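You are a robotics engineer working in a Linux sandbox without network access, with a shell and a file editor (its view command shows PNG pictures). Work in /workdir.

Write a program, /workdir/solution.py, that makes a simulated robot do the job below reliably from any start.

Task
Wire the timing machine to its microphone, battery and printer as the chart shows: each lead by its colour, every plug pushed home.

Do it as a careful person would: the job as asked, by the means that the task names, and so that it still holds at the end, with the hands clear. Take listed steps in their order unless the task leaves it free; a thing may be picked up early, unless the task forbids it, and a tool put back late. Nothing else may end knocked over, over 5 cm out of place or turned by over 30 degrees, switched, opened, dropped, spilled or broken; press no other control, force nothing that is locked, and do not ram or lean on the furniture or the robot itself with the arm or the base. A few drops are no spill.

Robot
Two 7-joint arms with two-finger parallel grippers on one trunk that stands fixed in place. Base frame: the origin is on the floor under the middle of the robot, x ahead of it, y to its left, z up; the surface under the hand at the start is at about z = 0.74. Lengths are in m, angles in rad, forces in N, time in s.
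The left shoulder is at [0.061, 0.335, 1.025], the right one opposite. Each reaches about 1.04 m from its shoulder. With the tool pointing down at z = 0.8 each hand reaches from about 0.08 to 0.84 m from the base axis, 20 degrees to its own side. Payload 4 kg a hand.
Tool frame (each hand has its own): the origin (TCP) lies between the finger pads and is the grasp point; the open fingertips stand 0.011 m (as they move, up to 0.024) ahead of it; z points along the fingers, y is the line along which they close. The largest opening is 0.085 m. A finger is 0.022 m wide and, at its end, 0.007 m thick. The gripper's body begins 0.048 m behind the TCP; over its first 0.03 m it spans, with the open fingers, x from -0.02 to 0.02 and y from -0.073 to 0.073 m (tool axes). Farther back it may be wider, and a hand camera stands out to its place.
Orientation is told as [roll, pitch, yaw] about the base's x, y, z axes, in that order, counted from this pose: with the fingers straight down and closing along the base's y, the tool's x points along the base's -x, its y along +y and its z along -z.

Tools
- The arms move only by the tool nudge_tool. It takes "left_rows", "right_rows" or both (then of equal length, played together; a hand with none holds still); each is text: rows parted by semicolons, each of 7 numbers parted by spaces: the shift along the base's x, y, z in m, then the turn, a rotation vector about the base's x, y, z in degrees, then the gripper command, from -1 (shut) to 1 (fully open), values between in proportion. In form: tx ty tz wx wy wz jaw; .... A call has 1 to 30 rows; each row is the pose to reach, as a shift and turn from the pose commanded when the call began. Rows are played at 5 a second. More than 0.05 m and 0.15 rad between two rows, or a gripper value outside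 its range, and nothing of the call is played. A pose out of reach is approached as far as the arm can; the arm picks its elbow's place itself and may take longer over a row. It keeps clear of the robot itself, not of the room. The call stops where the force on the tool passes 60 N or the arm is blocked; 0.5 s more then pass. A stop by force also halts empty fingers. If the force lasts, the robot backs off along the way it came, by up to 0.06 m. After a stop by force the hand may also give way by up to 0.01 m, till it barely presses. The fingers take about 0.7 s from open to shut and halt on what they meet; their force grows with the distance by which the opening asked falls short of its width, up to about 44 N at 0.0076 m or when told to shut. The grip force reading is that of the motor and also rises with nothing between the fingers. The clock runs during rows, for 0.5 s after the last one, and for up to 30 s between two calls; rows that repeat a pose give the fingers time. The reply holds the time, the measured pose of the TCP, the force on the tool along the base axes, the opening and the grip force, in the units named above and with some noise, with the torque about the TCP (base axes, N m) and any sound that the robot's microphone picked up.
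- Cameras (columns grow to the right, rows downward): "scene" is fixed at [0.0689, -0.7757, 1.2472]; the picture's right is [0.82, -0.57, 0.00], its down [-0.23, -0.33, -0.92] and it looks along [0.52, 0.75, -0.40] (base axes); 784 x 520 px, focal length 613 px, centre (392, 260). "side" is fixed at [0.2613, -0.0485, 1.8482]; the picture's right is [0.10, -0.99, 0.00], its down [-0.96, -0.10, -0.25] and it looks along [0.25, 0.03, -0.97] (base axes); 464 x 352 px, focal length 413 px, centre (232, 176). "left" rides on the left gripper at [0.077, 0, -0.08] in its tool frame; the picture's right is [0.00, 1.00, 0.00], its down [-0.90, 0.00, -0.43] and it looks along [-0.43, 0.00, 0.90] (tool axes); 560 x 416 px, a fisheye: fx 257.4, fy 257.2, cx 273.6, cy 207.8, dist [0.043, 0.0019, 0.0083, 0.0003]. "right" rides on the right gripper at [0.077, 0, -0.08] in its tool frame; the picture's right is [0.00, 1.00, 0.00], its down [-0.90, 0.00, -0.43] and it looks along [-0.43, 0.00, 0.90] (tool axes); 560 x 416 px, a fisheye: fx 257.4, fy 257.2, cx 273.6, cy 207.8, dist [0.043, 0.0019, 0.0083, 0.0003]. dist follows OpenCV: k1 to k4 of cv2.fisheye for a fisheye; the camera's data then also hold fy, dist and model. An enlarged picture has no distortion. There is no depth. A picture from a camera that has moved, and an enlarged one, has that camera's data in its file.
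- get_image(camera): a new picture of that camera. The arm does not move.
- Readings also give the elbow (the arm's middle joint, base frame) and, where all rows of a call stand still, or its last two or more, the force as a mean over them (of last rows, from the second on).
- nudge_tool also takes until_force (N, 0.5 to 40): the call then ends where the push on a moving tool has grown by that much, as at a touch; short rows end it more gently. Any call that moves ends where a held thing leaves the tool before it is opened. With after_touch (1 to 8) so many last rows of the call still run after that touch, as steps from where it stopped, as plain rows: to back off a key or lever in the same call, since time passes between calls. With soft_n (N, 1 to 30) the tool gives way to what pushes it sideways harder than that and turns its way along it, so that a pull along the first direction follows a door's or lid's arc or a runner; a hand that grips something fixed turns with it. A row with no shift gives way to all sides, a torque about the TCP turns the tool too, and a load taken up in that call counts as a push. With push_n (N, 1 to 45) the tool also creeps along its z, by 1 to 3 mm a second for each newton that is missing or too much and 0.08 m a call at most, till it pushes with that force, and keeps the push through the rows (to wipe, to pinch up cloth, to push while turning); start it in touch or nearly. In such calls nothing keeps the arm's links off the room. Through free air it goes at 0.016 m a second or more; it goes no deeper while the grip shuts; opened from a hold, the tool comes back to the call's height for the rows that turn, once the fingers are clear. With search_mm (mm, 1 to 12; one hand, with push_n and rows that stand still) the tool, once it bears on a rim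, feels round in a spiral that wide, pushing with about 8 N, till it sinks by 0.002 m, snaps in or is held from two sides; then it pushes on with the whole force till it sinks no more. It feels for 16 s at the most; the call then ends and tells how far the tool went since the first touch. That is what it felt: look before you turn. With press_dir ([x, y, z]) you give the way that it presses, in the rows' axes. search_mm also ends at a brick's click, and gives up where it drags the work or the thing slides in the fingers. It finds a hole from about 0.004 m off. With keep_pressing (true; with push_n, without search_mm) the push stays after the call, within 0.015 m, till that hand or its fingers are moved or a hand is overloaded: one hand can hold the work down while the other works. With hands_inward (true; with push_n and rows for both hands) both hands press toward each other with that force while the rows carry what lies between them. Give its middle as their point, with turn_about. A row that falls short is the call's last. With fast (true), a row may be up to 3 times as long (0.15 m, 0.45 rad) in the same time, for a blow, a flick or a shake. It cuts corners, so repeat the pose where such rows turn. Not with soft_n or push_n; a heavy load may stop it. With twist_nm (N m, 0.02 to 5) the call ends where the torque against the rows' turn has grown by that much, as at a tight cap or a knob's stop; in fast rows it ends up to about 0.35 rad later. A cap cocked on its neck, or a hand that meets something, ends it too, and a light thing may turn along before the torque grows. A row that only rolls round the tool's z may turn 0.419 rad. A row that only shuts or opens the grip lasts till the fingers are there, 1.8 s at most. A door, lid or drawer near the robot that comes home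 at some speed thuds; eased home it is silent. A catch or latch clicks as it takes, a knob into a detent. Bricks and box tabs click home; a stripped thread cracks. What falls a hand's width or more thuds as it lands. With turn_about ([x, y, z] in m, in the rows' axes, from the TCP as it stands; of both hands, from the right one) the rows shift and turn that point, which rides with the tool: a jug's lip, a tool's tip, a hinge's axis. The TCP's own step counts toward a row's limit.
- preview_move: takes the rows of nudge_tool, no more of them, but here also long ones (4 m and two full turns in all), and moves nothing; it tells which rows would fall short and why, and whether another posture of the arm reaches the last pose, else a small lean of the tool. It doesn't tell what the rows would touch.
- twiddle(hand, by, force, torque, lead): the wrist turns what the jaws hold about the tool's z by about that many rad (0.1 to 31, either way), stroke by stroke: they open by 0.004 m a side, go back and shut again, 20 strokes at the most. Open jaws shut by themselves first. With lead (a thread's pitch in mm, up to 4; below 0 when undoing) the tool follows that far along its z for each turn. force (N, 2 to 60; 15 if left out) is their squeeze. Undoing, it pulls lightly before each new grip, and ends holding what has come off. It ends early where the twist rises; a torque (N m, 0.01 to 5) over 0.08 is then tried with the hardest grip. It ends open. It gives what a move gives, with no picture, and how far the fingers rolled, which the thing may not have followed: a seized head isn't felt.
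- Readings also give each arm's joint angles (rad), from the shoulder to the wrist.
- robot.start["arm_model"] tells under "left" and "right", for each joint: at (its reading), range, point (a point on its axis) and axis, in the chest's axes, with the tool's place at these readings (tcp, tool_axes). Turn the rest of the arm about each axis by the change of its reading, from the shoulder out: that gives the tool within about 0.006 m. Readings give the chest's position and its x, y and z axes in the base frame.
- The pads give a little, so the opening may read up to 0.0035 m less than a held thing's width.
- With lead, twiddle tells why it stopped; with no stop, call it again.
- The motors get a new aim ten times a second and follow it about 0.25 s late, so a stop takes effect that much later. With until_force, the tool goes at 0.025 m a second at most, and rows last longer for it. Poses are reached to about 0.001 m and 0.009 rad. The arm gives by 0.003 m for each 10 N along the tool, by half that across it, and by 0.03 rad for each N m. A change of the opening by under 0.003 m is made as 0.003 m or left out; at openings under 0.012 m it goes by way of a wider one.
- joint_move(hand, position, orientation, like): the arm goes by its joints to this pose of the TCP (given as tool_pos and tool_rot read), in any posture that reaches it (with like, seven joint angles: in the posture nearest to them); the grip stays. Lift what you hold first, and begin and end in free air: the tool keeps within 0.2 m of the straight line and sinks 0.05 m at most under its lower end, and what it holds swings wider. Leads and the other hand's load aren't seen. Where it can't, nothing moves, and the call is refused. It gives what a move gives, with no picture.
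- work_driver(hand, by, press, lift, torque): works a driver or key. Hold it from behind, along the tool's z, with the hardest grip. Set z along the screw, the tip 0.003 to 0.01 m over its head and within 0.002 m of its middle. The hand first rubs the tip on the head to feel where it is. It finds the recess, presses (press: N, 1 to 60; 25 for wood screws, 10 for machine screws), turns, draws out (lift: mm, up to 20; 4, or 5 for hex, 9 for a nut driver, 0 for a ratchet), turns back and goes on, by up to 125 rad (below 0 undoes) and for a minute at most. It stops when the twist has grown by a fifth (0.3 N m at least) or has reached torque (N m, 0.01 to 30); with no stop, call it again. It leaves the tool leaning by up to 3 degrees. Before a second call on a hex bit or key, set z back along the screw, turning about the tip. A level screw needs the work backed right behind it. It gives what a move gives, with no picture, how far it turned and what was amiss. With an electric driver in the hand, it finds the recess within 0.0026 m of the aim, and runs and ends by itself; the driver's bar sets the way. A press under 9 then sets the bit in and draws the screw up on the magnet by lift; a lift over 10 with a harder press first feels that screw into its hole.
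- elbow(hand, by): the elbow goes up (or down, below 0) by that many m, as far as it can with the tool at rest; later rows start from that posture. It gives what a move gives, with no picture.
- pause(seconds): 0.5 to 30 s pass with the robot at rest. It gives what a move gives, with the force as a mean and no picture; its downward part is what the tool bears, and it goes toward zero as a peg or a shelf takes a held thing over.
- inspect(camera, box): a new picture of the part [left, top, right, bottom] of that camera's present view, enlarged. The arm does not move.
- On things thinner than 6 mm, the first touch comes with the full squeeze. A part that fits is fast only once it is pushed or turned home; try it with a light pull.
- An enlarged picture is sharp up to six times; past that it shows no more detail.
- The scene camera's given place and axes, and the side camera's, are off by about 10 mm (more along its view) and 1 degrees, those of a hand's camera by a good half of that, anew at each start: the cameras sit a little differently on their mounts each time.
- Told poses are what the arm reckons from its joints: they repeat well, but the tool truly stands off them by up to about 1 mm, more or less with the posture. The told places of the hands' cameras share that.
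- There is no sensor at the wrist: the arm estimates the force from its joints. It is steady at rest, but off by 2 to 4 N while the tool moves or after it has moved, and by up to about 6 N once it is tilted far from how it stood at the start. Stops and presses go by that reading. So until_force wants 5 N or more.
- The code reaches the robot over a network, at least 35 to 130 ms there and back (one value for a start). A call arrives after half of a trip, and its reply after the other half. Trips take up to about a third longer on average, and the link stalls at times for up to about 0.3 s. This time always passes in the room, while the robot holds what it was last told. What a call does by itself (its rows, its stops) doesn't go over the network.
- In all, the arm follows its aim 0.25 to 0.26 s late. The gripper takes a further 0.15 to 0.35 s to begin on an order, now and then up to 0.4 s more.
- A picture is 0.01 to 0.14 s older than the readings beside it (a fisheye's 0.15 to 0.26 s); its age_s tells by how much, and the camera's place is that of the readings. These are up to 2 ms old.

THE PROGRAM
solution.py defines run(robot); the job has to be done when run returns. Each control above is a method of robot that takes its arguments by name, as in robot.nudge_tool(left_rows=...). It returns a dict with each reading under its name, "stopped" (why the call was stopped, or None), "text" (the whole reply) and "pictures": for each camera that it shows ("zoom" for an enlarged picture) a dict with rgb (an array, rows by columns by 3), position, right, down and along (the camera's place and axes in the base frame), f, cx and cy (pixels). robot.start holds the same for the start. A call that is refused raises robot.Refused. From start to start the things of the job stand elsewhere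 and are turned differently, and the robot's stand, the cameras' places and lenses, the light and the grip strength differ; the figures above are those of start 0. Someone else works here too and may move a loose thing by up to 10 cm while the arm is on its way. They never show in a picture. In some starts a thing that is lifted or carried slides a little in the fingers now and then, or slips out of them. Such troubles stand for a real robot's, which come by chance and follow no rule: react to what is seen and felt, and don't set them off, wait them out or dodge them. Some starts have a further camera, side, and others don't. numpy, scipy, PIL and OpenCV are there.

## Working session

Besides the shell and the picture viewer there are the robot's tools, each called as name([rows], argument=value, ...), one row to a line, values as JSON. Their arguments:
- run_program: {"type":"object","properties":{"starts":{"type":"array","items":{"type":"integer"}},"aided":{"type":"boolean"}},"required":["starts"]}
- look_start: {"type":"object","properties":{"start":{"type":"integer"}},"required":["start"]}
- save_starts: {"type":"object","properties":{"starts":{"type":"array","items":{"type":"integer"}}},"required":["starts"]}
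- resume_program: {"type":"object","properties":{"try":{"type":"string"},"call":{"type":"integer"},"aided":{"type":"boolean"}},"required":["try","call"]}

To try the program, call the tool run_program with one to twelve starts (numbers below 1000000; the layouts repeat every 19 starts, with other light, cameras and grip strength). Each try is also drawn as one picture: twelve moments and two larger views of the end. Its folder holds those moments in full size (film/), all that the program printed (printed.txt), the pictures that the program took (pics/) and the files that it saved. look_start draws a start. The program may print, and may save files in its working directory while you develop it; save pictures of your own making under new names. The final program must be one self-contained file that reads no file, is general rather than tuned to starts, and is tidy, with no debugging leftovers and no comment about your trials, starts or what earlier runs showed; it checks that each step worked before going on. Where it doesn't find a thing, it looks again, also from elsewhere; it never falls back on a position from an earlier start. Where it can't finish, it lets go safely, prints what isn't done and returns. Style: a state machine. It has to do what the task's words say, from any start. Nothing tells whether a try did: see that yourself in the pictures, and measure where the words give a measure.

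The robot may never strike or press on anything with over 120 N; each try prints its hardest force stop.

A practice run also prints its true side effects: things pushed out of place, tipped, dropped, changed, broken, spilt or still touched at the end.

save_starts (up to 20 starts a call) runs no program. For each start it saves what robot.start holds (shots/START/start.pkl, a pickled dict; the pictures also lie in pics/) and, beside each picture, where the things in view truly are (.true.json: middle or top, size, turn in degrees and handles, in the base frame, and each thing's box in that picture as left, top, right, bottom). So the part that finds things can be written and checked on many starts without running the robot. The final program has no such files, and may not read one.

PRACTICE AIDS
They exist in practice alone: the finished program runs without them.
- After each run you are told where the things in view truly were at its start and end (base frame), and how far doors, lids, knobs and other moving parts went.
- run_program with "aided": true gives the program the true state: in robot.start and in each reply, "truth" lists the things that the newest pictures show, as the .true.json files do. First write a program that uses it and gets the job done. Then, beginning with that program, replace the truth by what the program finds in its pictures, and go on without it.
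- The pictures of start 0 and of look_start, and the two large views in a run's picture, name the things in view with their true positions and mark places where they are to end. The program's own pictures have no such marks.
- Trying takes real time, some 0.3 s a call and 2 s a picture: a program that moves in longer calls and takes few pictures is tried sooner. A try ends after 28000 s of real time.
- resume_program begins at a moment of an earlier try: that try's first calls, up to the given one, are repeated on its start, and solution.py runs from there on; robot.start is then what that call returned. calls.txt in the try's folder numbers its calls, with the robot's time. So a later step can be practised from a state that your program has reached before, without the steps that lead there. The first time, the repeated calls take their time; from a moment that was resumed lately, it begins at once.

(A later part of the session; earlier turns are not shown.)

```bash
cd /workdir && grep -v "survey\|search" runs/010_start0/dbg.txt | cut -c1-230 | sed -n 14,190p
```

```text
51 9 [ 4.589  3.43   3.412 -6.285 11.127 -3.268] 0.4900 [0.633 0.037 0.057 0.001]
54 8 [ 4.644  3.643  3.655 -6.789 10.735 -3.119] 0.5400 [0.634 0.037 0.056 0.001]
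57 9 [ 4.635  4.117  3.801 -5.786 11.297 -2.747] 0.5000 [0.634 0.037 0.055 0.001]
60 8 [ 3.97   3.253  4.217 -6.154 14.372 -2.933] 0.5600 [0.633 0.037 0.055 0.   ]
63 9 [ 5.391  3.071  4.034 -7.108  9.905 -2.357] 0.5900 [0.633 0.037 0.055 0.   ]
66 9 [ 5.375  2.424  4.083 -9.29  10.067 -2.07 ] 0.5900 [0.633 0.037 0.055 0.   ]
68 locate microphone 5 [ 0.628  0.235 -0.049  0.   ] [4.507 8.998 0.296 0.009] 0.9786 0.1857
68 == SCAN None None None
76 == CHOOSE None None None
76 [(np.float64(5.0), 'yellow', 0), (np.float64(0.0), 'yellow', 1), (np.float64(1.0), 'blue', 0), (np.float64(0.0), 'blue', 1), (np.float64(1.5), 'red', 0), (np.float64(1.5), 'red', 1), (np.float64(1.5), 'white', 0), (np.float64(1
76 == INSPECT yellow 1 right
78 locate timing machine 9 [ 0.632  0.038  0.055 -0.   ] [-1.491  0.279  0.386 -0.201] 0.9650 0.2692
81 overhead [ 0.523  0.231  0.746 -0.031  0.   ] 1.0000 True
82 == GRASP yellow 1 right
86 two views [ 0.523  0.231  0.747 -0.033  0.001] [ 0.021 -0.101  0.264 -1.969  1.005] 0.9928
89 descend [-0.338 -0.081 -0.291] [-1.19  1.16  2.19]
91 loose [-0.044  0.012  0.037  0.574  1.416]
91 closed 0.013 [ 0.523  0.231  0.747 -0.03   0.002] [-0.288 -0.368 -0.001  0.672  0.181] 1.0000
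91 == CARRY yellow 1 right
94 carried 0.013 [-0.201  0.503 -0.12 ] [1.59 1.04 1.05]
94 == BRACE yellow 1 right
95 brace unreachable [0.7   0.114 0.907] [ 0.091 -0.105 -0.99 ]
99 touch [ 0.324  0.481 -0.915] [ 0.3 -1.3  2.1]
100 brace False [0.701 0.119 0.909] [ 0.058 -0.304 -0.951] [-0.768  0.595 -0.237] [ 0.124  0.481 -0.815] [-2.36  0.5  16.  ]
103 == AIM yellow 1 right
104 loose [-0.005  0.014  0.009 -0.111 -4.828]
104 aim plug [ 0.057  0.03   0.012  0.477 -0.105] 1.0000 socket [0.131 0.798 0.438] 0.9944
105 placed [ 0.374 -0.184  0.065] [ 0.379 -0.273  0.052  2.949  0.43 ]
105 == PUSH yellow 1 right
106 entry 3.5 [0.214 0.148] [ 0.868 -0.418  0.13 ] None
107 pushed 19.3 [-0.163 -0.315] [ 6.428  2.521 -1.66 ] None
107 == RELEASE yellow 1 right
108 unloaded [ 4.255  1.609 -1.06 ]
111 == VERIFY yellow 1 right
114 locate timing machine 8 [0.633 0.038 0.056 0.   ] [1.534 0.608 0.66  0.101] 0.9778 0.2621
115 examine yellow 1 [-10.767   0.061  -0.126] [-0.003  0.004] 1.0000 [ 0.317 -1.585]
115 == SWAP yellow 1 right
118 swap left [15. -0.] 0.2099
124 touch [ 0.023  0.091 -0.196] [ 0.3 -0.3  1.2]
125 brace False [ 0.706 -0.032  0.909] [ 0.236  0.2   -0.951] [-0.971  0.019 -0.237] [-0.077 -0.009 -0.096] [-3.01 -2.9  14.64]
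128 == VERIFY yellow 1 left
131 locate timing machine 8 [0.633 0.038 0.055 0.   ] [ 0.334 -0.696 -0.729  0.155] 0.9795 0.3493
132 examine yellow 1 [-11.223   0.186  -0.116] [-0.002  0.005] 1.0000 [ 0.324 -1.526]
132 == SWAP yellow 1 left
133 swap left [15. -0.] 0.2093
139 touch [-0.258 -0.063 -0.396] [-1.03  0.67  9.5 ]
140 brace False [ 0.707 -0.033  0.909] [ 0.236  0.2   -0.951] [-0.971  0.02  -0.237] [-0.258 -0.063 -0.296] [-2.67 -1.29 14.38]
143 == VERIFY yellow 1 left
146 locate timing machine 8 [0.633 0.037 0.055 0.   ] [-0.254 -0.399 -0.183  0.087] 0.9812 0.2093
147 examine yellow 1 [-11.093   0.127  -0.148] [-0.003  0.002] 1.0000 [ 0.327 -1.55 ]
147 == SWAP yellow 1 left
148 swap left [15. -0.] 0.2093
154 touch [-0.09   0.049 -0.096] [-0.2 -0.4  0.9]
155 brace False [ 0.706 -0.033  0.909] [ 0.236  0.199 -0.951] [-0.971  0.021 -0.237] [-0.09   0.049  0.004] [-3.32 -2.72 13.81]
158 == VERIFY yellow 1 left
161 locate timing machine 8 [0.633 0.037 0.054 0.   ] [-0.045  0.26  -0.306  0.081] 0.9802 0.2604
162 examine yellow 1 [-11.066   0.115  -0.131] [-0.003  0.005] 1.0000 [ 0.325 -1.545]
162 == CHOOSE yellow 1 left
162 [(np.float64(-3.0), 'yellow', 0), (np.float64(0.0), 'blue', 0), (np.float64(0.0), 'blue', 1), (np.float64(1.5), 'red', 0), (np.float64(1.5), 'red', 1), (np.float64(1.5), 'white', 0), (np.float64(2.5), 'white', 1), (np.float64(
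162 == INSPECT yellow 0 left
164 locate microphone 5 [ 0.628  0.235 -0.048  0.   ] [0.289 0.224 0.848 0.02 ] 0.9791 0.2048
167 overhead [0.526 0.32  0.746 0.945 0.   ] 1.0000 True
168 == GRASP yellow 0 left
172 two views [0.526 0.32  0.747 0.943 0.   ] [-0.07   0.071  0.689 -1.728  0.043] 1.0000
175 descend [-0.238 -0.024  0.69 ] [ 2.38 -1.9   0.26]
177 loose [-0.048 -0.02  -0.029  0.771 -6.085]
177 closed 0.013 [0.526 0.32  0.747 0.947 0.   ] [ 0.351  0.161 -0.12   0.971 -0.395] 1.0000
177 == CARRY yellow 0 left
180 carried 0.013 [-0.159  0.292 -0.164] [-0.08 -2.27 -0.27]
180 == BRACE yellow 0 left
180 NO BRACE
180 == AIM yellow 0 left
181 loose [ 0.036 -0.018 -0.061  0.474 -2.238]
181 aim plug [ 0.212 -0.07  -0.152  1.317 -0.281] 1.0000 socket [ 0.009  0.282 -0.044] 0.9604
183 placed [-0.658  0.259 -0.021] [-0.659  0.237 -0.029  0.748  0.259]
183 == PUSH yellow 0 left
184 entry 3.7 [-0.415  0.429] [-0.354  0.493 -0.66 ] None
185 pushed 17.5 [-0.637  0.528] [ 1.836  1.991 -0.59 ] stopped in row 18 (left hand): the force on the tool changed by as much as was asked; the commanded pose now lies on the row's line, as far along as the tool got
185 == RELEASE yellow 0 left
186 unloaded [ 1.774  1.828 -0.67 ]
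189 == VERIFY yellow 0 left
192 locate microphone 3 [ 0.628  0.235 -0.051  0.   ] [-0.058 -0.261 -3.068  0.009] 0.9801 0.1954
193 examine yellow 0 [-11.621  -0.071   0.07 ] [0.007 0.002] 1.0000 [ 0.335 -1.542]
193 == SWAP yellow 0 left
194 swap left [35. -0.] 0.0836
200 touch [ 0.673  0.099 -2.775] [-0.31 -1.8   8.7 ]
201 brace True [0.64  0.189 0.836] [ 0.229  0.207 -0.951] [-0.228  0.961  0.155] [ 0.473 -0.001 -2.775] [-4.58 -5.93 19.54]
201 == PRESS yellow 0 left
202 press view [-1.15   0.129  0.256  1.083 -0.256] 1.0000
205 descend [1.246 0.129 0.176] [ 1.89 -0.87 -2.53]
206 sleeve gap 0.002 [0.019 0.405 0.066] [-0.335 -0.498  0.03 ]
208   drive 20 left 9.9 [ 1.703 -0.013 -1.1  ] [ 3.84  -0.874 -3.73 ] [-7.  -8.4 27.2] False stopped in row 8 (left hand): the force on the tool changed by as much as was asked; the commanded pose now lies on the row's line, as fa
209   drive 28 left 4.8 [ 6.865  0.853 -1.1  ] [ 5.159 -1.207 -4.03 ] [-3.2 -6.1 26.3] False stopped in row 11 (left hand): the force on the tool changed by as much as was asked; the commanded pose now lies on the row's line, as f
210   drive 36 left -9.9 [21.541  1.707  0.   ] [26.1   -3.806 -9.66 ] [ 0.64 -2.78 26.68] False None
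210 == RELEASE yellow 0 left
211 unloaded [ 8.99  -1.711 -5.74 ]
217 == VERIFY yellow 0 left
220 locate microphone 3 [ 0.636  0.235 -0.078  0.   ] [  7.756   0.062 -26.952   0.011] 0.9554 0.2295
221 examine yellow 0 [-2.561 -0.116  0.07 ] [0.007 0.015] 1.0000 [ 0.337 -1.628]
221 == SWAP yellow 0 left
222 swap left [35. -0.] 0.1001
228 touch [-0.542 -0.028 -2.375] [-0.3  -0.37  8.16]
229 brace True [0.647 0.189 0.836] [ 0.23   0.206 -0.951] [-0.223  0.963  0.155] [-0.642 -0.028 -2.375] [-5.22 -4.94 19.38]
229 == PRESS yellow 0 left
230 press view [-1.223  0.73   0.184 -0.261 -0.258] 1.0000
233 descend [-0.268 -0.205  0.711] [ 1.55 -0.21  0.49]
234 sleeve gap 0.002 [0.024 0.368 0.43 ] [ 0.203 -0.165  0.47 ]
236   drive 20 left 1.4 [ 1.204 -0.006 -0.2  ] [ 4.099  0.813 -0.71 ] [-8.1 -7.4 27.6] False stopped in row 8 (left hand): the force on the tool changed by as much as was asked; the commanded pose now lies on the row's line, as fa
237   drive 28 left -8.3 [10.828  1.351 -0.5  ] [22.517 -3.681 -2.94 ] [-2.08 -3.21 26.71] True None
237 == RELEASE yellow 0 left
238 unloaded [ 8.746 -2.544  1.41 ]
244 == VERIFY yellow 0 left
247 locate microphone 3 [ 0.64   0.236 -0.099  0.   ] [  4.445   0.692 -20.889   0.009] 0.9565 0.2316
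248 examine yellow 0 [-0.138 -0.251  0.068] [0.013 0.007] 1.0000 [ 0.337 -1.658]
248 == CHOOSE yellow 0 left
248 [(np.float64(0.0), 'blue', 0), (np.float64(0.0), 'blue', 1), (np.float64(1.5), 'red', 0), (np.float64(1.5), 'red', 1), (np.float64(1.5), 'white', 0), (np.float64(2.5), 'white', 1), (np.float64(2.5), 'green', 0), (np.float64(12
248 == INSPECT blue 0 left
250 locate microphone 3 [ 0.64   0.236 -0.097  0.   ] [ 0.318 -0.107  1.956  0.011] 0.9567 0.2644
253 overhead [ 0.539  0.148  0.746 -0.222  0.   ] 1.0000 True
254 == GRASP blue 0 left
258 two views [ 0.539  0.148  0.746 -0.259  0.001] [ -0.014  -0.159  -0.414 -37.181   0.269] 0.6259
261 descend [0.249 0.085 0.39 ] [-0.17 -1.57  2.9 ]
263 loose [-0.088  0.038  0.222  0.371 33.222]
263 closed 0.015 [ 0.539  0.147  0.747 -0.262  0.001] [-0.139 -0.452  0.762  0.024  0.488] 0.8382
263 == CARRY blue 0 left
266 carried 0.015 [-0.332 -0.27   0.359] [ 2.   -1.99  0.29]
266 == BRACE blue 0 left
266 NO BRACE
266 == AIM blue 0 left
267 loose [-0.001 -0.02  -0.003 -0.09   9.855]
267 aim plug [-0.396  0.067  0.183  0.167  0.745] 0.8676 socket [-0.121  0.012 -0.263] 0.9300
271 placed [0.432 0.039 0.448] [-0.073  0.59  -0.388  3.795 -4.884]
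271 == PUSH blue 0 left
272 entry 2.8 [ 0.038 -0.458] [ 4.383 -0.125  1.8  ] None
273 pushed 7.3 [-0.103 -0.504] [ 8.426 -0.163  1.55 ] None
273 == RELEASE blue 0 left
274 unloaded [5.067 0.585 3.07 ]
277 == VERIFY blue 0 left
280 locate microphone 2 [ 0.64   0.236 -0.096 -0.   ] [-0.273  0.617  1.471 -0.001] 0.9299 0.0345
281 examine blue 0 [-5.645 -0.691 -0.048] [-0.006  0.007] 0.8308 [-0.333  0.487]
281 == SWAP blue 0 left
284 swap right [15. 15.] 0.0609
290 touch [ 0.583  0.478 -3.347] [-3.24 -0.03  8.4 ]
291 brace True [0.661 0.292 0.835] [ 0.119 -0.733 -0.669] [-0.801 -0.469  0.372] [ 0.383  0.678 -3.547] [-7.17  1.19 20.92]
291 == PRESS blue 0 right
292 press view [-1.066  1.402 -0.419  3.282 10.722] 1.0000
295 descend [-0.385 -0.124 -0.517] [ 0.63 -0.48  1.82]
296 sleeve gap 0.003 [-0.002 -0.15   0.522] [ 0.882 -0.187 -0.84 ]
298   drive 20 left 4.7 [0.957 0.494 0.   ] [ 3.981  0.704 -2.78 ] [-8.3  1.5 27.2] False stopped in row 10 (right hand): the force on the tool changed by as much as was asked; the commanded pose now lies on the row's line, as far
299   drive 28 left 4.1 [1.558 1.556 0.7  ] [ 4.042  1.111 -4.08 ] [-8.1  1.5 27.1] False stopped in row 11 (right hand): the force on the tool changed by as much as was asked; the commanded pose now lies on the row's line, as far
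300   drive 36 left 0.4 [5.226 3.114 1.5  ] [-0.039  0.72  -3.88 ] [-5.  -0.4 27.7] False stopped in row 14 (right hand): the force on the tool changed by as much as was asked; the commanded pose now lies on the row's line, as far
301   drive 42 left -7.7 [13.383  5.002  1.7  ] [26.56  13.933 -9.59 ] [-0.59  0.71 27.13] False None
301 == RELEASE blue 0 right
302 unloaded [11.752  4.725 -5.02 ]
308 == VERIFY blue 0 right
313 locate microphone 2 [ 0.649  0.236 -0.062  0.   ] [ 9.138 -0.393 34.055  0.001] 0.9305 0.0280
314 examine blue 0 [-5.28  -1.001  0.041] [ 0.076 -0.009] 0.9690 [-0.366  0.5  ]
314 == SWAP blue 0 right
317 swap right [15. 15.] 0.0558
323 touch [ 0.383 -0.21  -3.347] [-3.54 -2.08  8.52]
324 brace True [0.669 0.292 0.835] [ 0.121 -0.733 -0.669] [-0.8   -0.471  0.372] [ 0.183  0.09  -3.547] [-7.39 -0.95 21.58]
324 == PRESS blue 0 right
325 press view [-1.408  1.557 -0.126 -5.079  3.921] 1.0000
328 descend [0.14  0.596 0.53 ] [1.11 0.55 2.28]
329 sleeve gap 0.003 [-0.29   3.333 -0.149] [ 0.191 -0.018 -0.37 ]
331   drive 20 left 3.1 [2.137 4.34  1.   ] [ 2.11   1.683 -1.92 ] [-8.1 -1.  27.9] False stopped in row 11 (right hand): the force on the tool changed by as much as was asked; the commanded pose now lies on the row's line, as far
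332   drive 28 left 1.7 [3.554 5.73  1.8  ] [ 3.538  1.271 -1.02 ] [-9.3  1.  28.6] False stopped in row 12 (right hand): the force on the tool changed by as much as was asked; the commanded pose now lies on the row's line, as far
333   drive 36 left -5.2 [10.503  6.76   1.6  ] [26.151 11.664 -7.34 ] [-1.01 -0.71 26.21] False None
334   drive 42 left -15.1 [20.391  7.271  2.5  ] [26.705 10.957 -6.32 ] [ 2.09 -0.1  26.73] False None
334 == RELEASE blue 0 right
335 unloaded [11.641  4.556 -3.06 ]
341 == VERIFY blue 0 right
346 locate microphone 2 [ 0.663  0.238 -0.015 -0.   ] [14.023  2.102 46.601 -0.001] 0.9163 0.0289
347 examine blue 0 [-2.412 -0.533 -0.015] [ 0.048 -0.018] 0.9531 [-0.388  0.506]
347 == SWAP blue 0 right
350 swap right [35.  0.] 0.0487
356 touch [-0.246  1.286 -3.461] [-3.11 -0.18  8.44]
```

View /workdir/runs/010_start0/film.png

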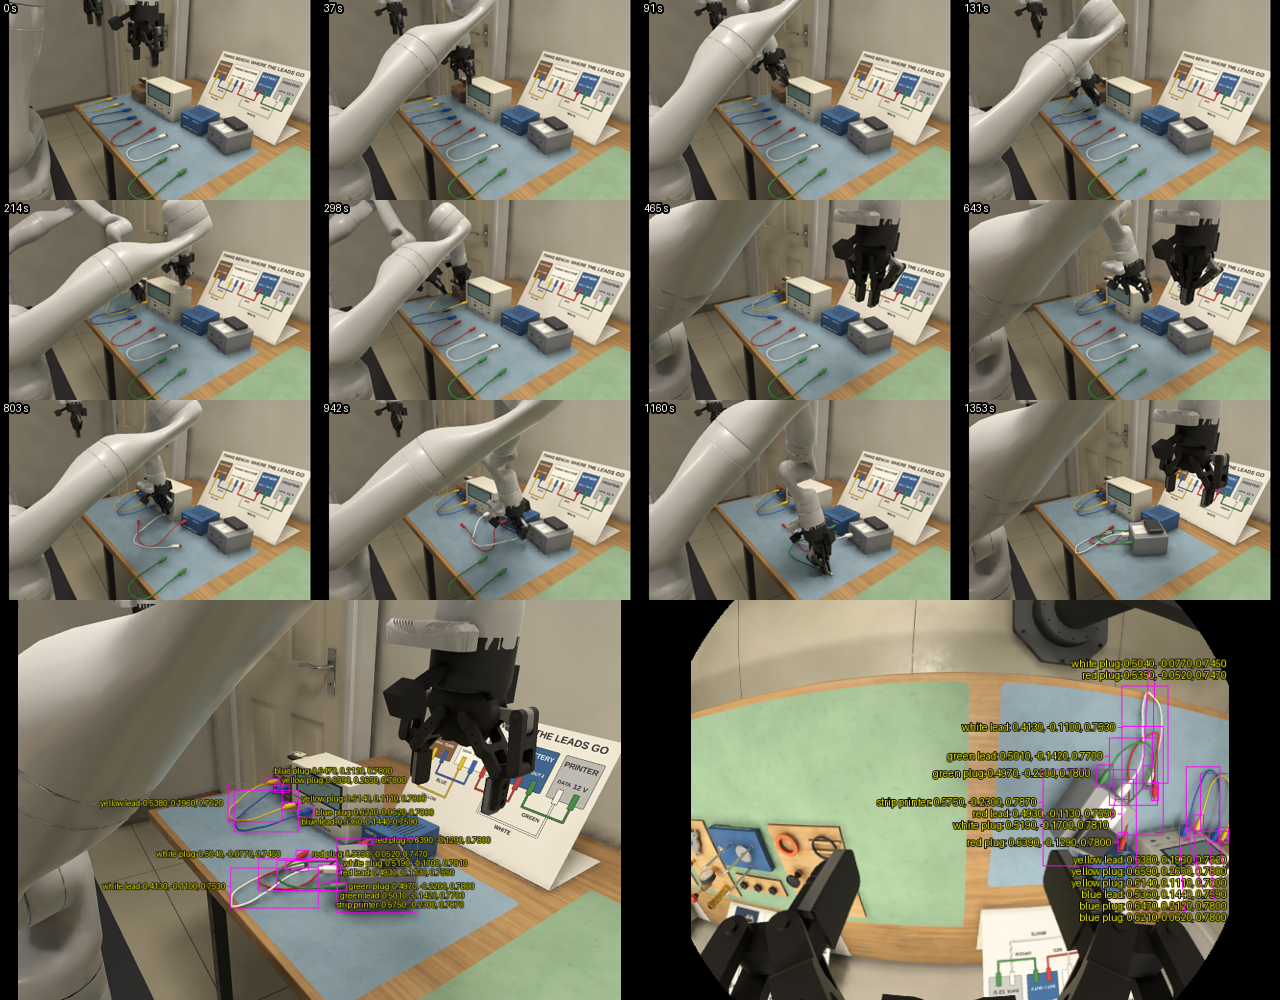

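```bash
cd /workdir && grep -v "survey\|search\|== \(CARRY\|AIM\|PUSH\|RELEASE\|VERIFY\|BRACE\|CHOOSE\|GRASP\|PRESS\|SWAP\)\|np.float\|loose\|unloaded\|two views\|touch" runs/010_start0/dbg.txt | sed 's/stopped in row.*/STOP/' | cut -c1-170 | awk '$1>356' | head -230
```

```text
357 brace False [0.676 0.294 0.836] [ 0.311 -0.675 -0.669] [-0.798  0.196 -0.569] [-0.446  1.286 -3.561] [-4.  -0.4 15.8]
365 locate microphone 2 [ 0.663  0.238 -0.013  0.   ] [0.128 0.17  1.661 0.   ] 0.9148 0.0048
366 examine blue 0 [-2.648 -0.952  0.003] [ 0.046 -0.016] 0.9385 [-0.372  0.503]
366 == INSPECT blue 1 left
368 locate timing machine 8 [0.633 0.037 0.055 0.   ] [ 0.207 -0.19   0.378  0.163] 0.9791 0.3023
371 overhead [ 0.52   0.061  0.746 -0.888  0.   ] 1.0000 True
379 descend [-0.043  0.541 -0.01 ] [ 0.18 -2.72  1.75]
381 closed 0.015 [ 0.519  0.06   0.746 -0.892  0.001] [-0.17  -0.052  0.658 -0.031  0.374] 0.8676
384 carried 0.015 [-0.367 -0.078 -0.069] [-0.43 -0.71  0.11]
389 brace True [ 0.706 -0.033  0.909] [ 0.236  0.199 -0.951] [-0.971  0.021 -0.237] [ 0.043  0.073 -0.096] [-1.79 -4.46 20.47]
390 aim plug [-0.216  0.094  0.124  0.5    0.721] 0.9420 socket [-0.06   0.319 -0.128] 0.9869
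391 placed [-0.241 -0.239 -0.072] [-0.24  -0.262 -0.033  1.77  -2.95 ]
392 entry 3.0 [ 0.164 -0.255] [ 2.101 -0.776  1.74 ] None
393   drive 20 left 1.4 [ 8.598 -0.271  0.3  ] [-1.906  0.665  1.16 ] [-2.2 -5.4 27.3] False STOP
394   drive 28 left -0.9 [10.889 -0.497  0.3  ] [ 2.005 -1.051 -0.74 ] [-2.  -5.3 27.1] True STOP
394 pushed 13.6 [-0.171 -0.259] [ 2.005 -1.051 -0.74 ] STOP
404 locate timing machine 6 [0.633 0.037 0.055 0.   ] [-0.187 -0.203  0.217  0.066] 0.9687 0.2403
405 examine blue 1 [ 0.162  0.349 -0.081] [-0.002 -0.019] 1.0000 [-0.401  0.514]
405 == INSPECT red 0 left
407 locate timing machine 6 [0.633 0.037 0.055 0.   ] [-0.262  0.347  0.408  0.044] 0.9692 0.1777
410 overhead [0.524 0.02  0.745 0.275 0.   ] 1.0000 True
415 == SCAN red 0 left
418 == INSPECT red 1 left
420 locate battery 5 [ 0.654 -0.16   0.112 -0.   ] [-0.276 -0.815 -0.551 -0.025] 0.9424 0.2749
423 overhead [ 0.546 -0.061  0.745  0.273  0.   ] 1.0000 True
431 descend [ 0.021  0.541 -0.01 ] [ 0.9   0.   -0.64]
433 closed 0.011 [ 0.548 -0.06   0.744  0.276 -0.   ] [ 1.624  0.347  1.667 -0.047 -0.498] 0.5312
436 carried 0.011 [-0.537 -0.655 -0.637] [-0.52 -1.48  0.7 ]
437 brace unreachable [ 0.734 -0.183  0.835] [ 0.102  0.095 -0.99 ]
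438 brace unreachable [ 0.735 -0.188  0.837] [ 0.091  0.295 -0.951]
439 brace unreachable [ 0.735 -0.184  0.835] [ 0.074  0.118 -0.99 ]
440 brace unreachable [ 0.734 -0.182  0.836] [ 0.123  0.065 -0.99 ]
441 brace unreachable [ 0.734 -0.183  0.836] [ 0.102  0.095 -0.99 ]
442 brace unreachable [ 0.733 -0.192  0.837] [ 0.138  0.449 -0.883]
443 brace unreachable [ 0.736 -0.184  0.836] [ 0.041  0.133 -0.99 ]
444 brace unreachable [ 0.733 -0.187  0.836] [ 0.164  0.262 -0.951]
449 brace False [ 0.735 -0.188  0.837] [ 0.091  0.295 -0.951] [-0.063  0.955  0.29 ] [-0.229  0.203 -0.036] [-3.97 -2.34 15.98]
453 aim plug [-0.421 -0.01   0.955  0.514  0.703] 1.0000 socket [-0.021 -0.027 -0.047] 0.9356
457 placed [-0.246 -0.577  0.008] [ 0.359  0.68   0.121  4.336 -1.37 ]
458 entry 3.2 [ 0.016 -0.089] [ 0.695 -1.336 -2.03 ] None
459 pushed 6.2 [-0.132 -0.126] [ 7.274 -3.85  -2.18 ] None
468 locate battery 4 [ 0.654 -0.159  0.108  0.   ] [ 0.377  0.492 -4.784  0.005] 0.9396 0.2081
469 examine red 1 [-4.665  0.148  0.049] [ 0.01  -0.014] 1.0000 [ 1.291 -0.208]
470 swap right [15.  0.] 0.2058
477 brace True [ 0.729 -0.162  0.837] [ 0.29  -0.369 -0.883] [-0.408 -0.882  0.235] [-0.158 -0.582 -1.414] [-8.41  2.83 17.25]
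478 press view [-0.802  0.145  0.159  0.422  4.865] 1.0000
481 descend [0.825 0.436 0.013] [ 1.51 -0.96  1.16]
482 sleeve gap 0.007 [-0.054  0.468 -0.273] [ 0.111 -0.274 -0.09 ]
484   drive 20 left -2.0 [ 6.637 -0.013  0.7  ] [ 1.156 -1.493 -0.34 ] [-10.5   5.   29.1] True STOP
494 locate battery 4 [ 0.655 -0.159  0.102  0.   ] [ 0.849  0.834 -5.638  0.004] 0.9360 0.2070
495 examine red 1 [-0.077 -0.069  0.066] [0.013 0.044] 1.0000 [ 1.244 -0.193]
495 == INSPECT white 0 right
497 locate timing machine 6 [0.634 0.038 0.055 0.   ] [ 0.552  1.    -0.43   0.059] 0.9668 0.1692
500 overhead [ 0.55  -0.131  0.745 -0.05   0.   ] 0.8803 True
508 descend [ 0.201 -0.174  0.309] [0.67 1.69 1.39]
510 closed 0.016 [ 0.55  -0.131  0.745 -0.068 -0.   ] [-0.097 -0.394  0.013 -0.026  0.245] 0.9836
513 carried 0.016 [-0.493  0.303 -0.136] [0.93 1.89 1.29]
518 brace False [0.679 0.114 0.907] [ 0.024 -0.137 -0.99 ] [-1.    -0.003 -0.024] [ 0.303 -0.178 -0.587] [-4.04  0.86 16.35]
522 aim plug [-0.017 -0.017  0.029  0.033 -0.003] 0.6557 socket [-0.182  0.17  -0.39 ] 0.9725
523 placed [-0.362  0.054 -0.003] [-0.362  0.046  0.033  0.964 -3.982]
524 entry 1.2 [0.314 0.618] [ 3.636 -0.35  -3.78 ] None
525 SEARCH 5.3 [-1.648  0.99 ] time_s: 802.9
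left_tool_pos: [0.4398, 0.48, 1.0698]
left_tool_rot: [-0.006, -0.002, 0.0]
left_contact_force: [1.2, -1.9, 0.2]
left_mean force: [0.85, -2.08, -0.21]
left_moment: [0.23, -0.16, -0.02]
left_finger_gap: 0.0
left_grip_force: 35.4
left_joint angles: [-1.182, 0.831, -1.756, 1.48, 0.829, 1.7
526 pushed 5.3 [-1.769  1.093] [ 5.078  0.552 -0.65 ] None
533 locate timing machine 5 [0.634 0.037 0.073 0.   ] [ 0.961 -1.653 18.324  0.006] 0.9561 0.0538
534 examine white 0 [-4.997 -0.548  0.12 ] [ 0.076 -0.061] 0.9048 [ 0.113 -0.102]
537 swap left [15. -0.] 0.1102
540 brace unreachable [ 0.71  -0.034  0.908] [ 0.176  0.254 -0.951]
541 brace unreachable [ 0.711 -0.038  0.908] [ 0.159  0.442 -0.883]
542 brace unreachable [ 0.71  -0.034  0.909] [ 0.176  0.254 -0.951]
543 brace unreachable [ 0.712 -0.035  0.908] [ 0.105  0.291 -0.951]
544 brace unreachable [ 0.689 -0.041  0.909] [ 0.033  0.468 -0.883]
545 brace unreachable [ 0.708 -0.037  0.908] [ 0.268  0.386 -0.883]
550 brace False [ 0.71  -0.034  0.909] [ 0.176  0.254 -0.951] [0.229 0.929 0.29 ] [-0.057  0.115 -0.136] [-4.1  -1.79 14.57]
556 locate timing machine 5 [0.635 0.036 0.074 0.   ] [ 0.371 -1.12   0.231  0.025] 0.9567 0.0969
557 examine white 0 [-4.651 -0.705  0.138] [ 0.087 -0.051] 0.8837 [ 0.142 -0.099]
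558 swap left [15. -0.] 0.1078
561 brace unreachable [ 0.711 -0.035  0.908] [ 0.177  0.253 -0.951]
562 brace unreachable [ 0.711 -0.039  0.908] [ 0.16   0.441 -0.883]
563 brace unreachable [ 0.711 -0.035  0.909] [ 0.177  0.253 -0.951]
564 brace unreachable [ 0.712 -0.036  0.908] [ 0.105  0.291 -0.951]
565 brace unreachable [ 0.689 -0.042  0.909] [ 0.034  0.468 -0.883]
566 brace unreachable [ 0.708 -0.038  0.908] [ 0.269  0.385 -0.883]
567 brace unreachable [ 0.711 -0.029  0.908] [ 0.137  0.024 -0.99 ]
572 brace False [ 0.709 -0.033  0.909] [ 0.236  0.199 -0.951] [0.463 0.837 0.29 ] [-0.203  0.005 -0.236] [-3.23 -2.96 15.57]
578 locate timing machine 5 [0.635 0.036 0.074 0.   ] [-0.116 -0.143  0.214  0.013] 0.9573 0.1454
579 examine white 0 [-5.195 -0.583  0.083] [ 0.089 -0.047] 0.8760 [ 0.138 -0.072]
580 swap left [15. -0.] 0.1081
583 brace unreachable [ 0.71  -0.035  0.908] [ 0.177  0.253 -0.951]
584 brace unreachable [ 0.711 -0.039  0.908] [ 0.16   0.441 -0.883]
585 brace unreachable [ 0.71  -0.035  0.909] [ 0.177  0.253 -0.951]
586 brace unreachable [ 0.712 -0.036  0.908] [ 0.105  0.291 -0.951]
587 brace unreachable [ 0.689 -0.042  0.909] [ 0.034  0.468 -0.883]
588 brace unreachable [ 0.708 -0.038  0.908] [ 0.269  0.385 -0.883]
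593 brace False [ 0.71  -0.035  0.909] [ 0.177  0.253 -0.951] [0.231 0.929 0.29 ] [-0.43  -0.564 -0.136] [-2.75 -2.96 15.81]
599 locate timing machine 5 [0.635 0.035 0.073 0.   ] [ 0.058 -0.12  -0.321  0.014] 0.9587 0.0745
600 examine white 0 [-5.026 -0.555  0.105] [ 0.092 -0.041] 0.8915 [ 0.146 -0.101]
600 == INSPECT white 1 right
604 locate printer 5 [ 0.658 -0.294 -0.188 -0.   ] [-0.032 -0.226 -0.953 -0.034] 0.9682 0.2065
607 overhead [ 0.547 -0.219  0.745 -0.464  0.   ] 0.8714 True
615 descend [ 0.147 -0.676  0.009] [3.12 0.62 2.92]
617 closed 0.016 [ 0.547 -0.22   0.745 -0.472  0.   ] [-0.294 -0.571  0.046  0.728  0.158] 0.9524
620 carried 0.016 [-0.647  0.511 -0.334] [0.76 1.58 2.75]
626 brace False [ 0.734 -0.27   0.857] [ 0.254 -0.809 -0.53 ] [0.906 0.006 0.424] [ 0.23   0.217 -1.719] [-8.21  3.15 15.97]
630 aim plug [ 0.034  0.005  0.032  0.138 -0.002] 0.5806 socket [ 0.017  0.369 -0.127] 0.9370
634 placed [-0.147 -0.682  0.009] [ 0.562  0.566 -0.271 -5.428 -2.224]
635 entry 2.3 [-0.264  0.066] [ 4.103  0.691 -2.37 ] None
636 pushed 6.3 [0.097 0.303] [10.07   0.739 -2.88 ] None
643 locate printer 3 [ 0.658 -0.294 -0.19  -0.   ] [-0.003 -0.018 -1.082 -0.008] 0.7551 0.0417
644 examine white 1 [-2.229  0.13   0.038] [ 0.005 -0.01 ] 1.0000 [ 0.135 -0.085]
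645 swap right [15.  0.] 0.2212
653 brace True [ 0.734 -0.27   0.858] [ 0.254 -0.809 -0.53 ] [ 0.475 -0.373  0.797] [ 0.427 -0.076 -1.11 ] [-8.76  3.   17.44]
654 press view [ -0.071   0.684  -0.225 -15.749   8.052] 1.0000
657 descend [ 0.016 -0.856  0.011] [-0.44  0.4   3.28]
658 sleeve gap 0.003 [-0.096 -0.484 -0.071] [ 0.093 -0.165 -0.65 ]
660   drive 20 left -4.4 [ 6.611  2.694 -0.7  ] [16.066  2.237 -5.67 ] [-8.32  0.99 25.25] True None
670 locate printer 3 [ 0.661 -0.293 -0.209 -0.   ] [  2.96    0.929 -19.91   -0.005] 0.7506 0.0188
671 examine white 1 [-2.107  0.131 -0.035] [-0.017  0.04 ] 1.0000 [ 0.101 -0.084]
672 swap right [15.  0.] 0.2163
680 brace False [ 0.737 -0.271  0.858] [ 0.255 -0.809 -0.53 ] [ 0.476 -0.372  0.797] [ 0.424  0.244 -0.81 ] [-7.69  1.57 11.84]
686 locate printer 3 [ 0.66  -0.293 -0.207 -0.   ] [-0.423  0.09   2.16  -0.007] 0.7475 0.0412
687 examine white 1 [-1.224  0.162  0.006] [-0.027  0.037] 1.0000 [ 0.135 -0.084]
688 swap right [15.  0.] 0.2155
696 brace False [ 0.737 -0.27   0.858] [ 0.255 -0.809 -0.53 ] [ 0.476 -0.372  0.797] [ 0.551 -0.225 -1.11 ] [-5.37  2.86 12.19]
702 locate printer 3 [ 0.66  -0.293 -0.208 -0.   ] [-0.381  0.113 -0.455 -0.008] 0.7496 0.0312
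703 examine white 1 [-1.383  0.09  -0.008] [-0.027  0.034] 1.0000 [ 0.136 -0.081]
703 == INSPECT red 0 right
705 locate timing machine 5 [0.635 0.036 0.074 0.   ] [0.52  0.674 0.121 0.035] 0.9526 0.1518
707 == INSPECT green 0 right
709 locate battery 4 [ 0.655 -0.159  0.102 -0.   ] [-0.649  0.005 -0.249 -0.   ] 0.9404 0.2408
712 overhead [ 0.466 -0.246  0.745  0.182  0.   ] 1.0000 True
720 descend [-0.057 -1.035 -0.191] [1.91 0.79 1.86]
722 closed 0.011 [ 0.465 -0.247  0.745  0.183  0.001] [-0.337 -0.826  0.144  0.628  0.463] 1.0000
725 carried 0.011 [-0.405  0.12  -0.077] [3.33 0.84 2.34]
730 brace True [ 0.73  -0.157  0.837] [ 0.242 -0.566 -0.788] [-0.023 -0.815  0.579] [ 0.066 -2.364 -0.646] [-3.22 -1.07 19.01]
731 aim plug [-0.137 -0.035  0.185  0.569  0.166] 1.0000 socket [-0.103  0.246 -0.178] 0.9400
735 placed [-0.206 -0.455  0.832] [ 0.297 -0.291 -0.174  3.666  0.555]
736 entry 2.6 [-0.135  0.114] [ 4.263  0.309 -0.34 ] None
737   drive 20 left 3.7 [ 3.742  0.221 -0.6  ] [ 2.141 -0.098  1.27 ] [-5.8  0.6 27.3] False STOP
738   drive 28 left -0.7 [ 8.139 -0.026 -0.3  ] [ 3.891 -0.678  0.57 ] [-5.8  0.7 27.4] True STOP
738 pushed 10.5 [-0.17  -0.326] [ 3.891 -0.678  0.57 ] STOP
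748 locate battery 2 [ 0.655 -0.158  0.105  0.   ] [0.658 0.187 3.243 0.004] 0.9468 0.0995
749 examine green 0 [ 0.469 -0.347 -0.006] [-0.011  0.028] 1.0000 [-0.566 -0.721]
749 == INSPECT green 1 right
751 locate printer 3 [ 0.66  -0.293 -0.207 -0.   ] [ 0.268  0.312  1.123 -0.006] 0.7428 0.0211
754 overhead [ 0.484 -0.353  0.745 -1.158  0.   ] 1.0000 True
762 descend [ 1.08   0.002 -0.091] [1.87 0.48 2.45]
764 closed 0.011 [ 0.484 -0.353  0.745 -1.157  0.002] [ 0.298  0.801  0.119 -0.26   0.551] 1.0000
767 carried 0.011 [-0.398  0.143 -0.364] [ 0.86 -1.24  2.3 ]
768 brace unreachable [ 0.688 -0.24   0.839] [ 0.216 -0.711 -0.669]
774 brace True [ 0.693 -0.239  0.839] [ 0.025 -0.743 -0.669] [-0.988  0.083 -0.129] [ 0.96   0.168 -1.997] [-6.98  0.16 17.56]
775 aim plug [-0.108  0.008  0.097 -0.007  0.13 ] 1.0000 socket [-0.13  -0.137 -0.213] 0.9767
776 placed [ 0.079 -0.146 -0.197] [ 0.08  -0.14  -0.18  -0.592 -1.757]
777 entry 2.2 [-0.015 -0.061] [ 2.532  1.328 -1.93 ] None
778   drive 20 left -0.6 [ 8.395 -0.08  -0.2  ] [ 1.077 -0.898  0.29 ] [-8.6  2.6 26.6] True STOP
778 pushed 10.4 [-0.055 -0.443] [ 1.077 -0.898  0.29 ] STOP
788 locate printer 2 [ 0.66  -0.293 -0.21  -0.   ] [ 0.228 -0.539 -3.687 -0.007] 0.6803 0.2049
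789 examine green 1 [ 0.769 -0.094  0.051] [0.005 0.023] 1.0000 [-0.552 -0.72 ]
789 [(7.0, 'red', 0)]
789 == INSPECT red 0 right
791 locate timing machine 5 [0.635 0.038 0.081 0.   ] [-0.615  1.607  7.374  0.028] 0.9550 0.1083
794 overhead [ 0.519 -0.011  0.745  1.535 -0.   ] 1.0000 True
794 == FREE red 0 right
794 free [ 0.519 -0.011  0.745  1.535 -0.   ] [ 0.536 -0.009  0.745  0.335  0.   ] 6
812 NO HOLD
812 [(10.0, 'red', 0)]
812 == INSPECT red 0 right
814 locate timing machine 5 [0.635 0.036 0.074 0.   ] [-0.093 -1.42  -7.076  0.02 ] 0.9559 0.0970
817 overhead [ 0.519 -0.011  0.745  1.534 -0.   ] 1.0000 True
817 == FREE red 0 right
817 free [ 0.519 -0.011  0.745  1.534 -0.   ] [ 0.536 -0.008  0.745  0.334  0.   ] 7
838 NO HOLD
838 [(13.0, 'red', 0)]
838 == INSPECT red 0 right
840 locate timing machine 5 [0.635 0.037 0.074 0.   ] [0.424 0.304 0.566 0.031] 0.9527 0.1525
843 overhead [ 0.519 -0.01   0.745  1.533 -0.   ] 1.0000 True
843 == FREE red 0 right
843 free [ 0.519 -0.01   0.745  1.533 -0.   ] [ 0.536 -0.008  0.745  0.333  0.   ] 7
864 NO HOLD
864 [(16.0, 'red', 0)]
864 == INSPECT red 0 right
866 locate timing machine 5 [0.635 0.037 0.074 0.   ] [-0.233  0.368 -0.19   0.015] 0.9570 0.0815
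869 overhead [ 0.519 -0.011  0.745  1.534 -0.   ] 1.0000 True
869 == FREE red 0 right
869 free [ 0.519 -0.011  0.745  1.534 -0.   ] [ 0.535 -0.008  0.745  0.334  0.   ] 7
888 free by [ 0.5   -0.151  0.745] 1.2556 0.0140 0.0000
893 descend [-0.445  0.262  0.124] [2.27 0.71 1.52]
894 relay gap 0.004
899 [(13.5, 'red', 0)]
899 == INSPECT red 0 right
902 locate timing machine 5 [0.635 0.036 0.073 0.   ] [ 0.017 -0.536 -0.804  0.027] 0.9605 0.1415
904 == CHECK red 0 right
908 locate microphone 2 [ 0.663  0.238 -0.015 -0.   ] [-0.28  -0.241 -1.302 -0.001] 0.9195 0.0408
909 examine yellow 0 [-0.345 -0.38   0.047] [-0.     0.006] 1.0000 [ 0.338 -1.658]
910 examine blue 0 [-2.466 -0.862 -0.021] [ 0.048 -0.013] 0.9385 [-0.372  0.503]
912 locate timing machine 5 [0.635 0.036 0.075 0.   ] [ 0.452 -0.36   1.362  0.037] 0.9583 0.2207
913 examine yellow 1 [-11.616   0.177  -0.152] [-0.009  0.01 ] 1.0000 [ 0.325 -1.54 ]
914 examine blue 1 [-0.085 -0.266 -0.139] [-0.018 -0.012] 1.0000 [-0.393  0.51 ]
915 examine white 0 [-6.642  0.474 -0.042] [-0.011  0.005] 0.1783 [ 0.138 -0.137]
919 locate battery 2 [ 0.655 -0.155  0.078  0.   ] [ -0.241   3.465 -27.199   0.003] 0.7823 0.0834
920 examine red 1 [-0.031 -0.006  0.101] [-0.044  0.008] 1.0000 [ 1.245 -0.199]
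921 examine green 0 [ 0.533 -0.27  -0.029] [-0.035  0.019] 0.8241 [-0.567 -0.721]
923 not followed printer None
923 NOT LOCATED printer
925 not followed printer None
925 NOT LOCATED printer
927 not followed printer None
927 NOT LOCATED printer
963 == FINISH green 0 right
```

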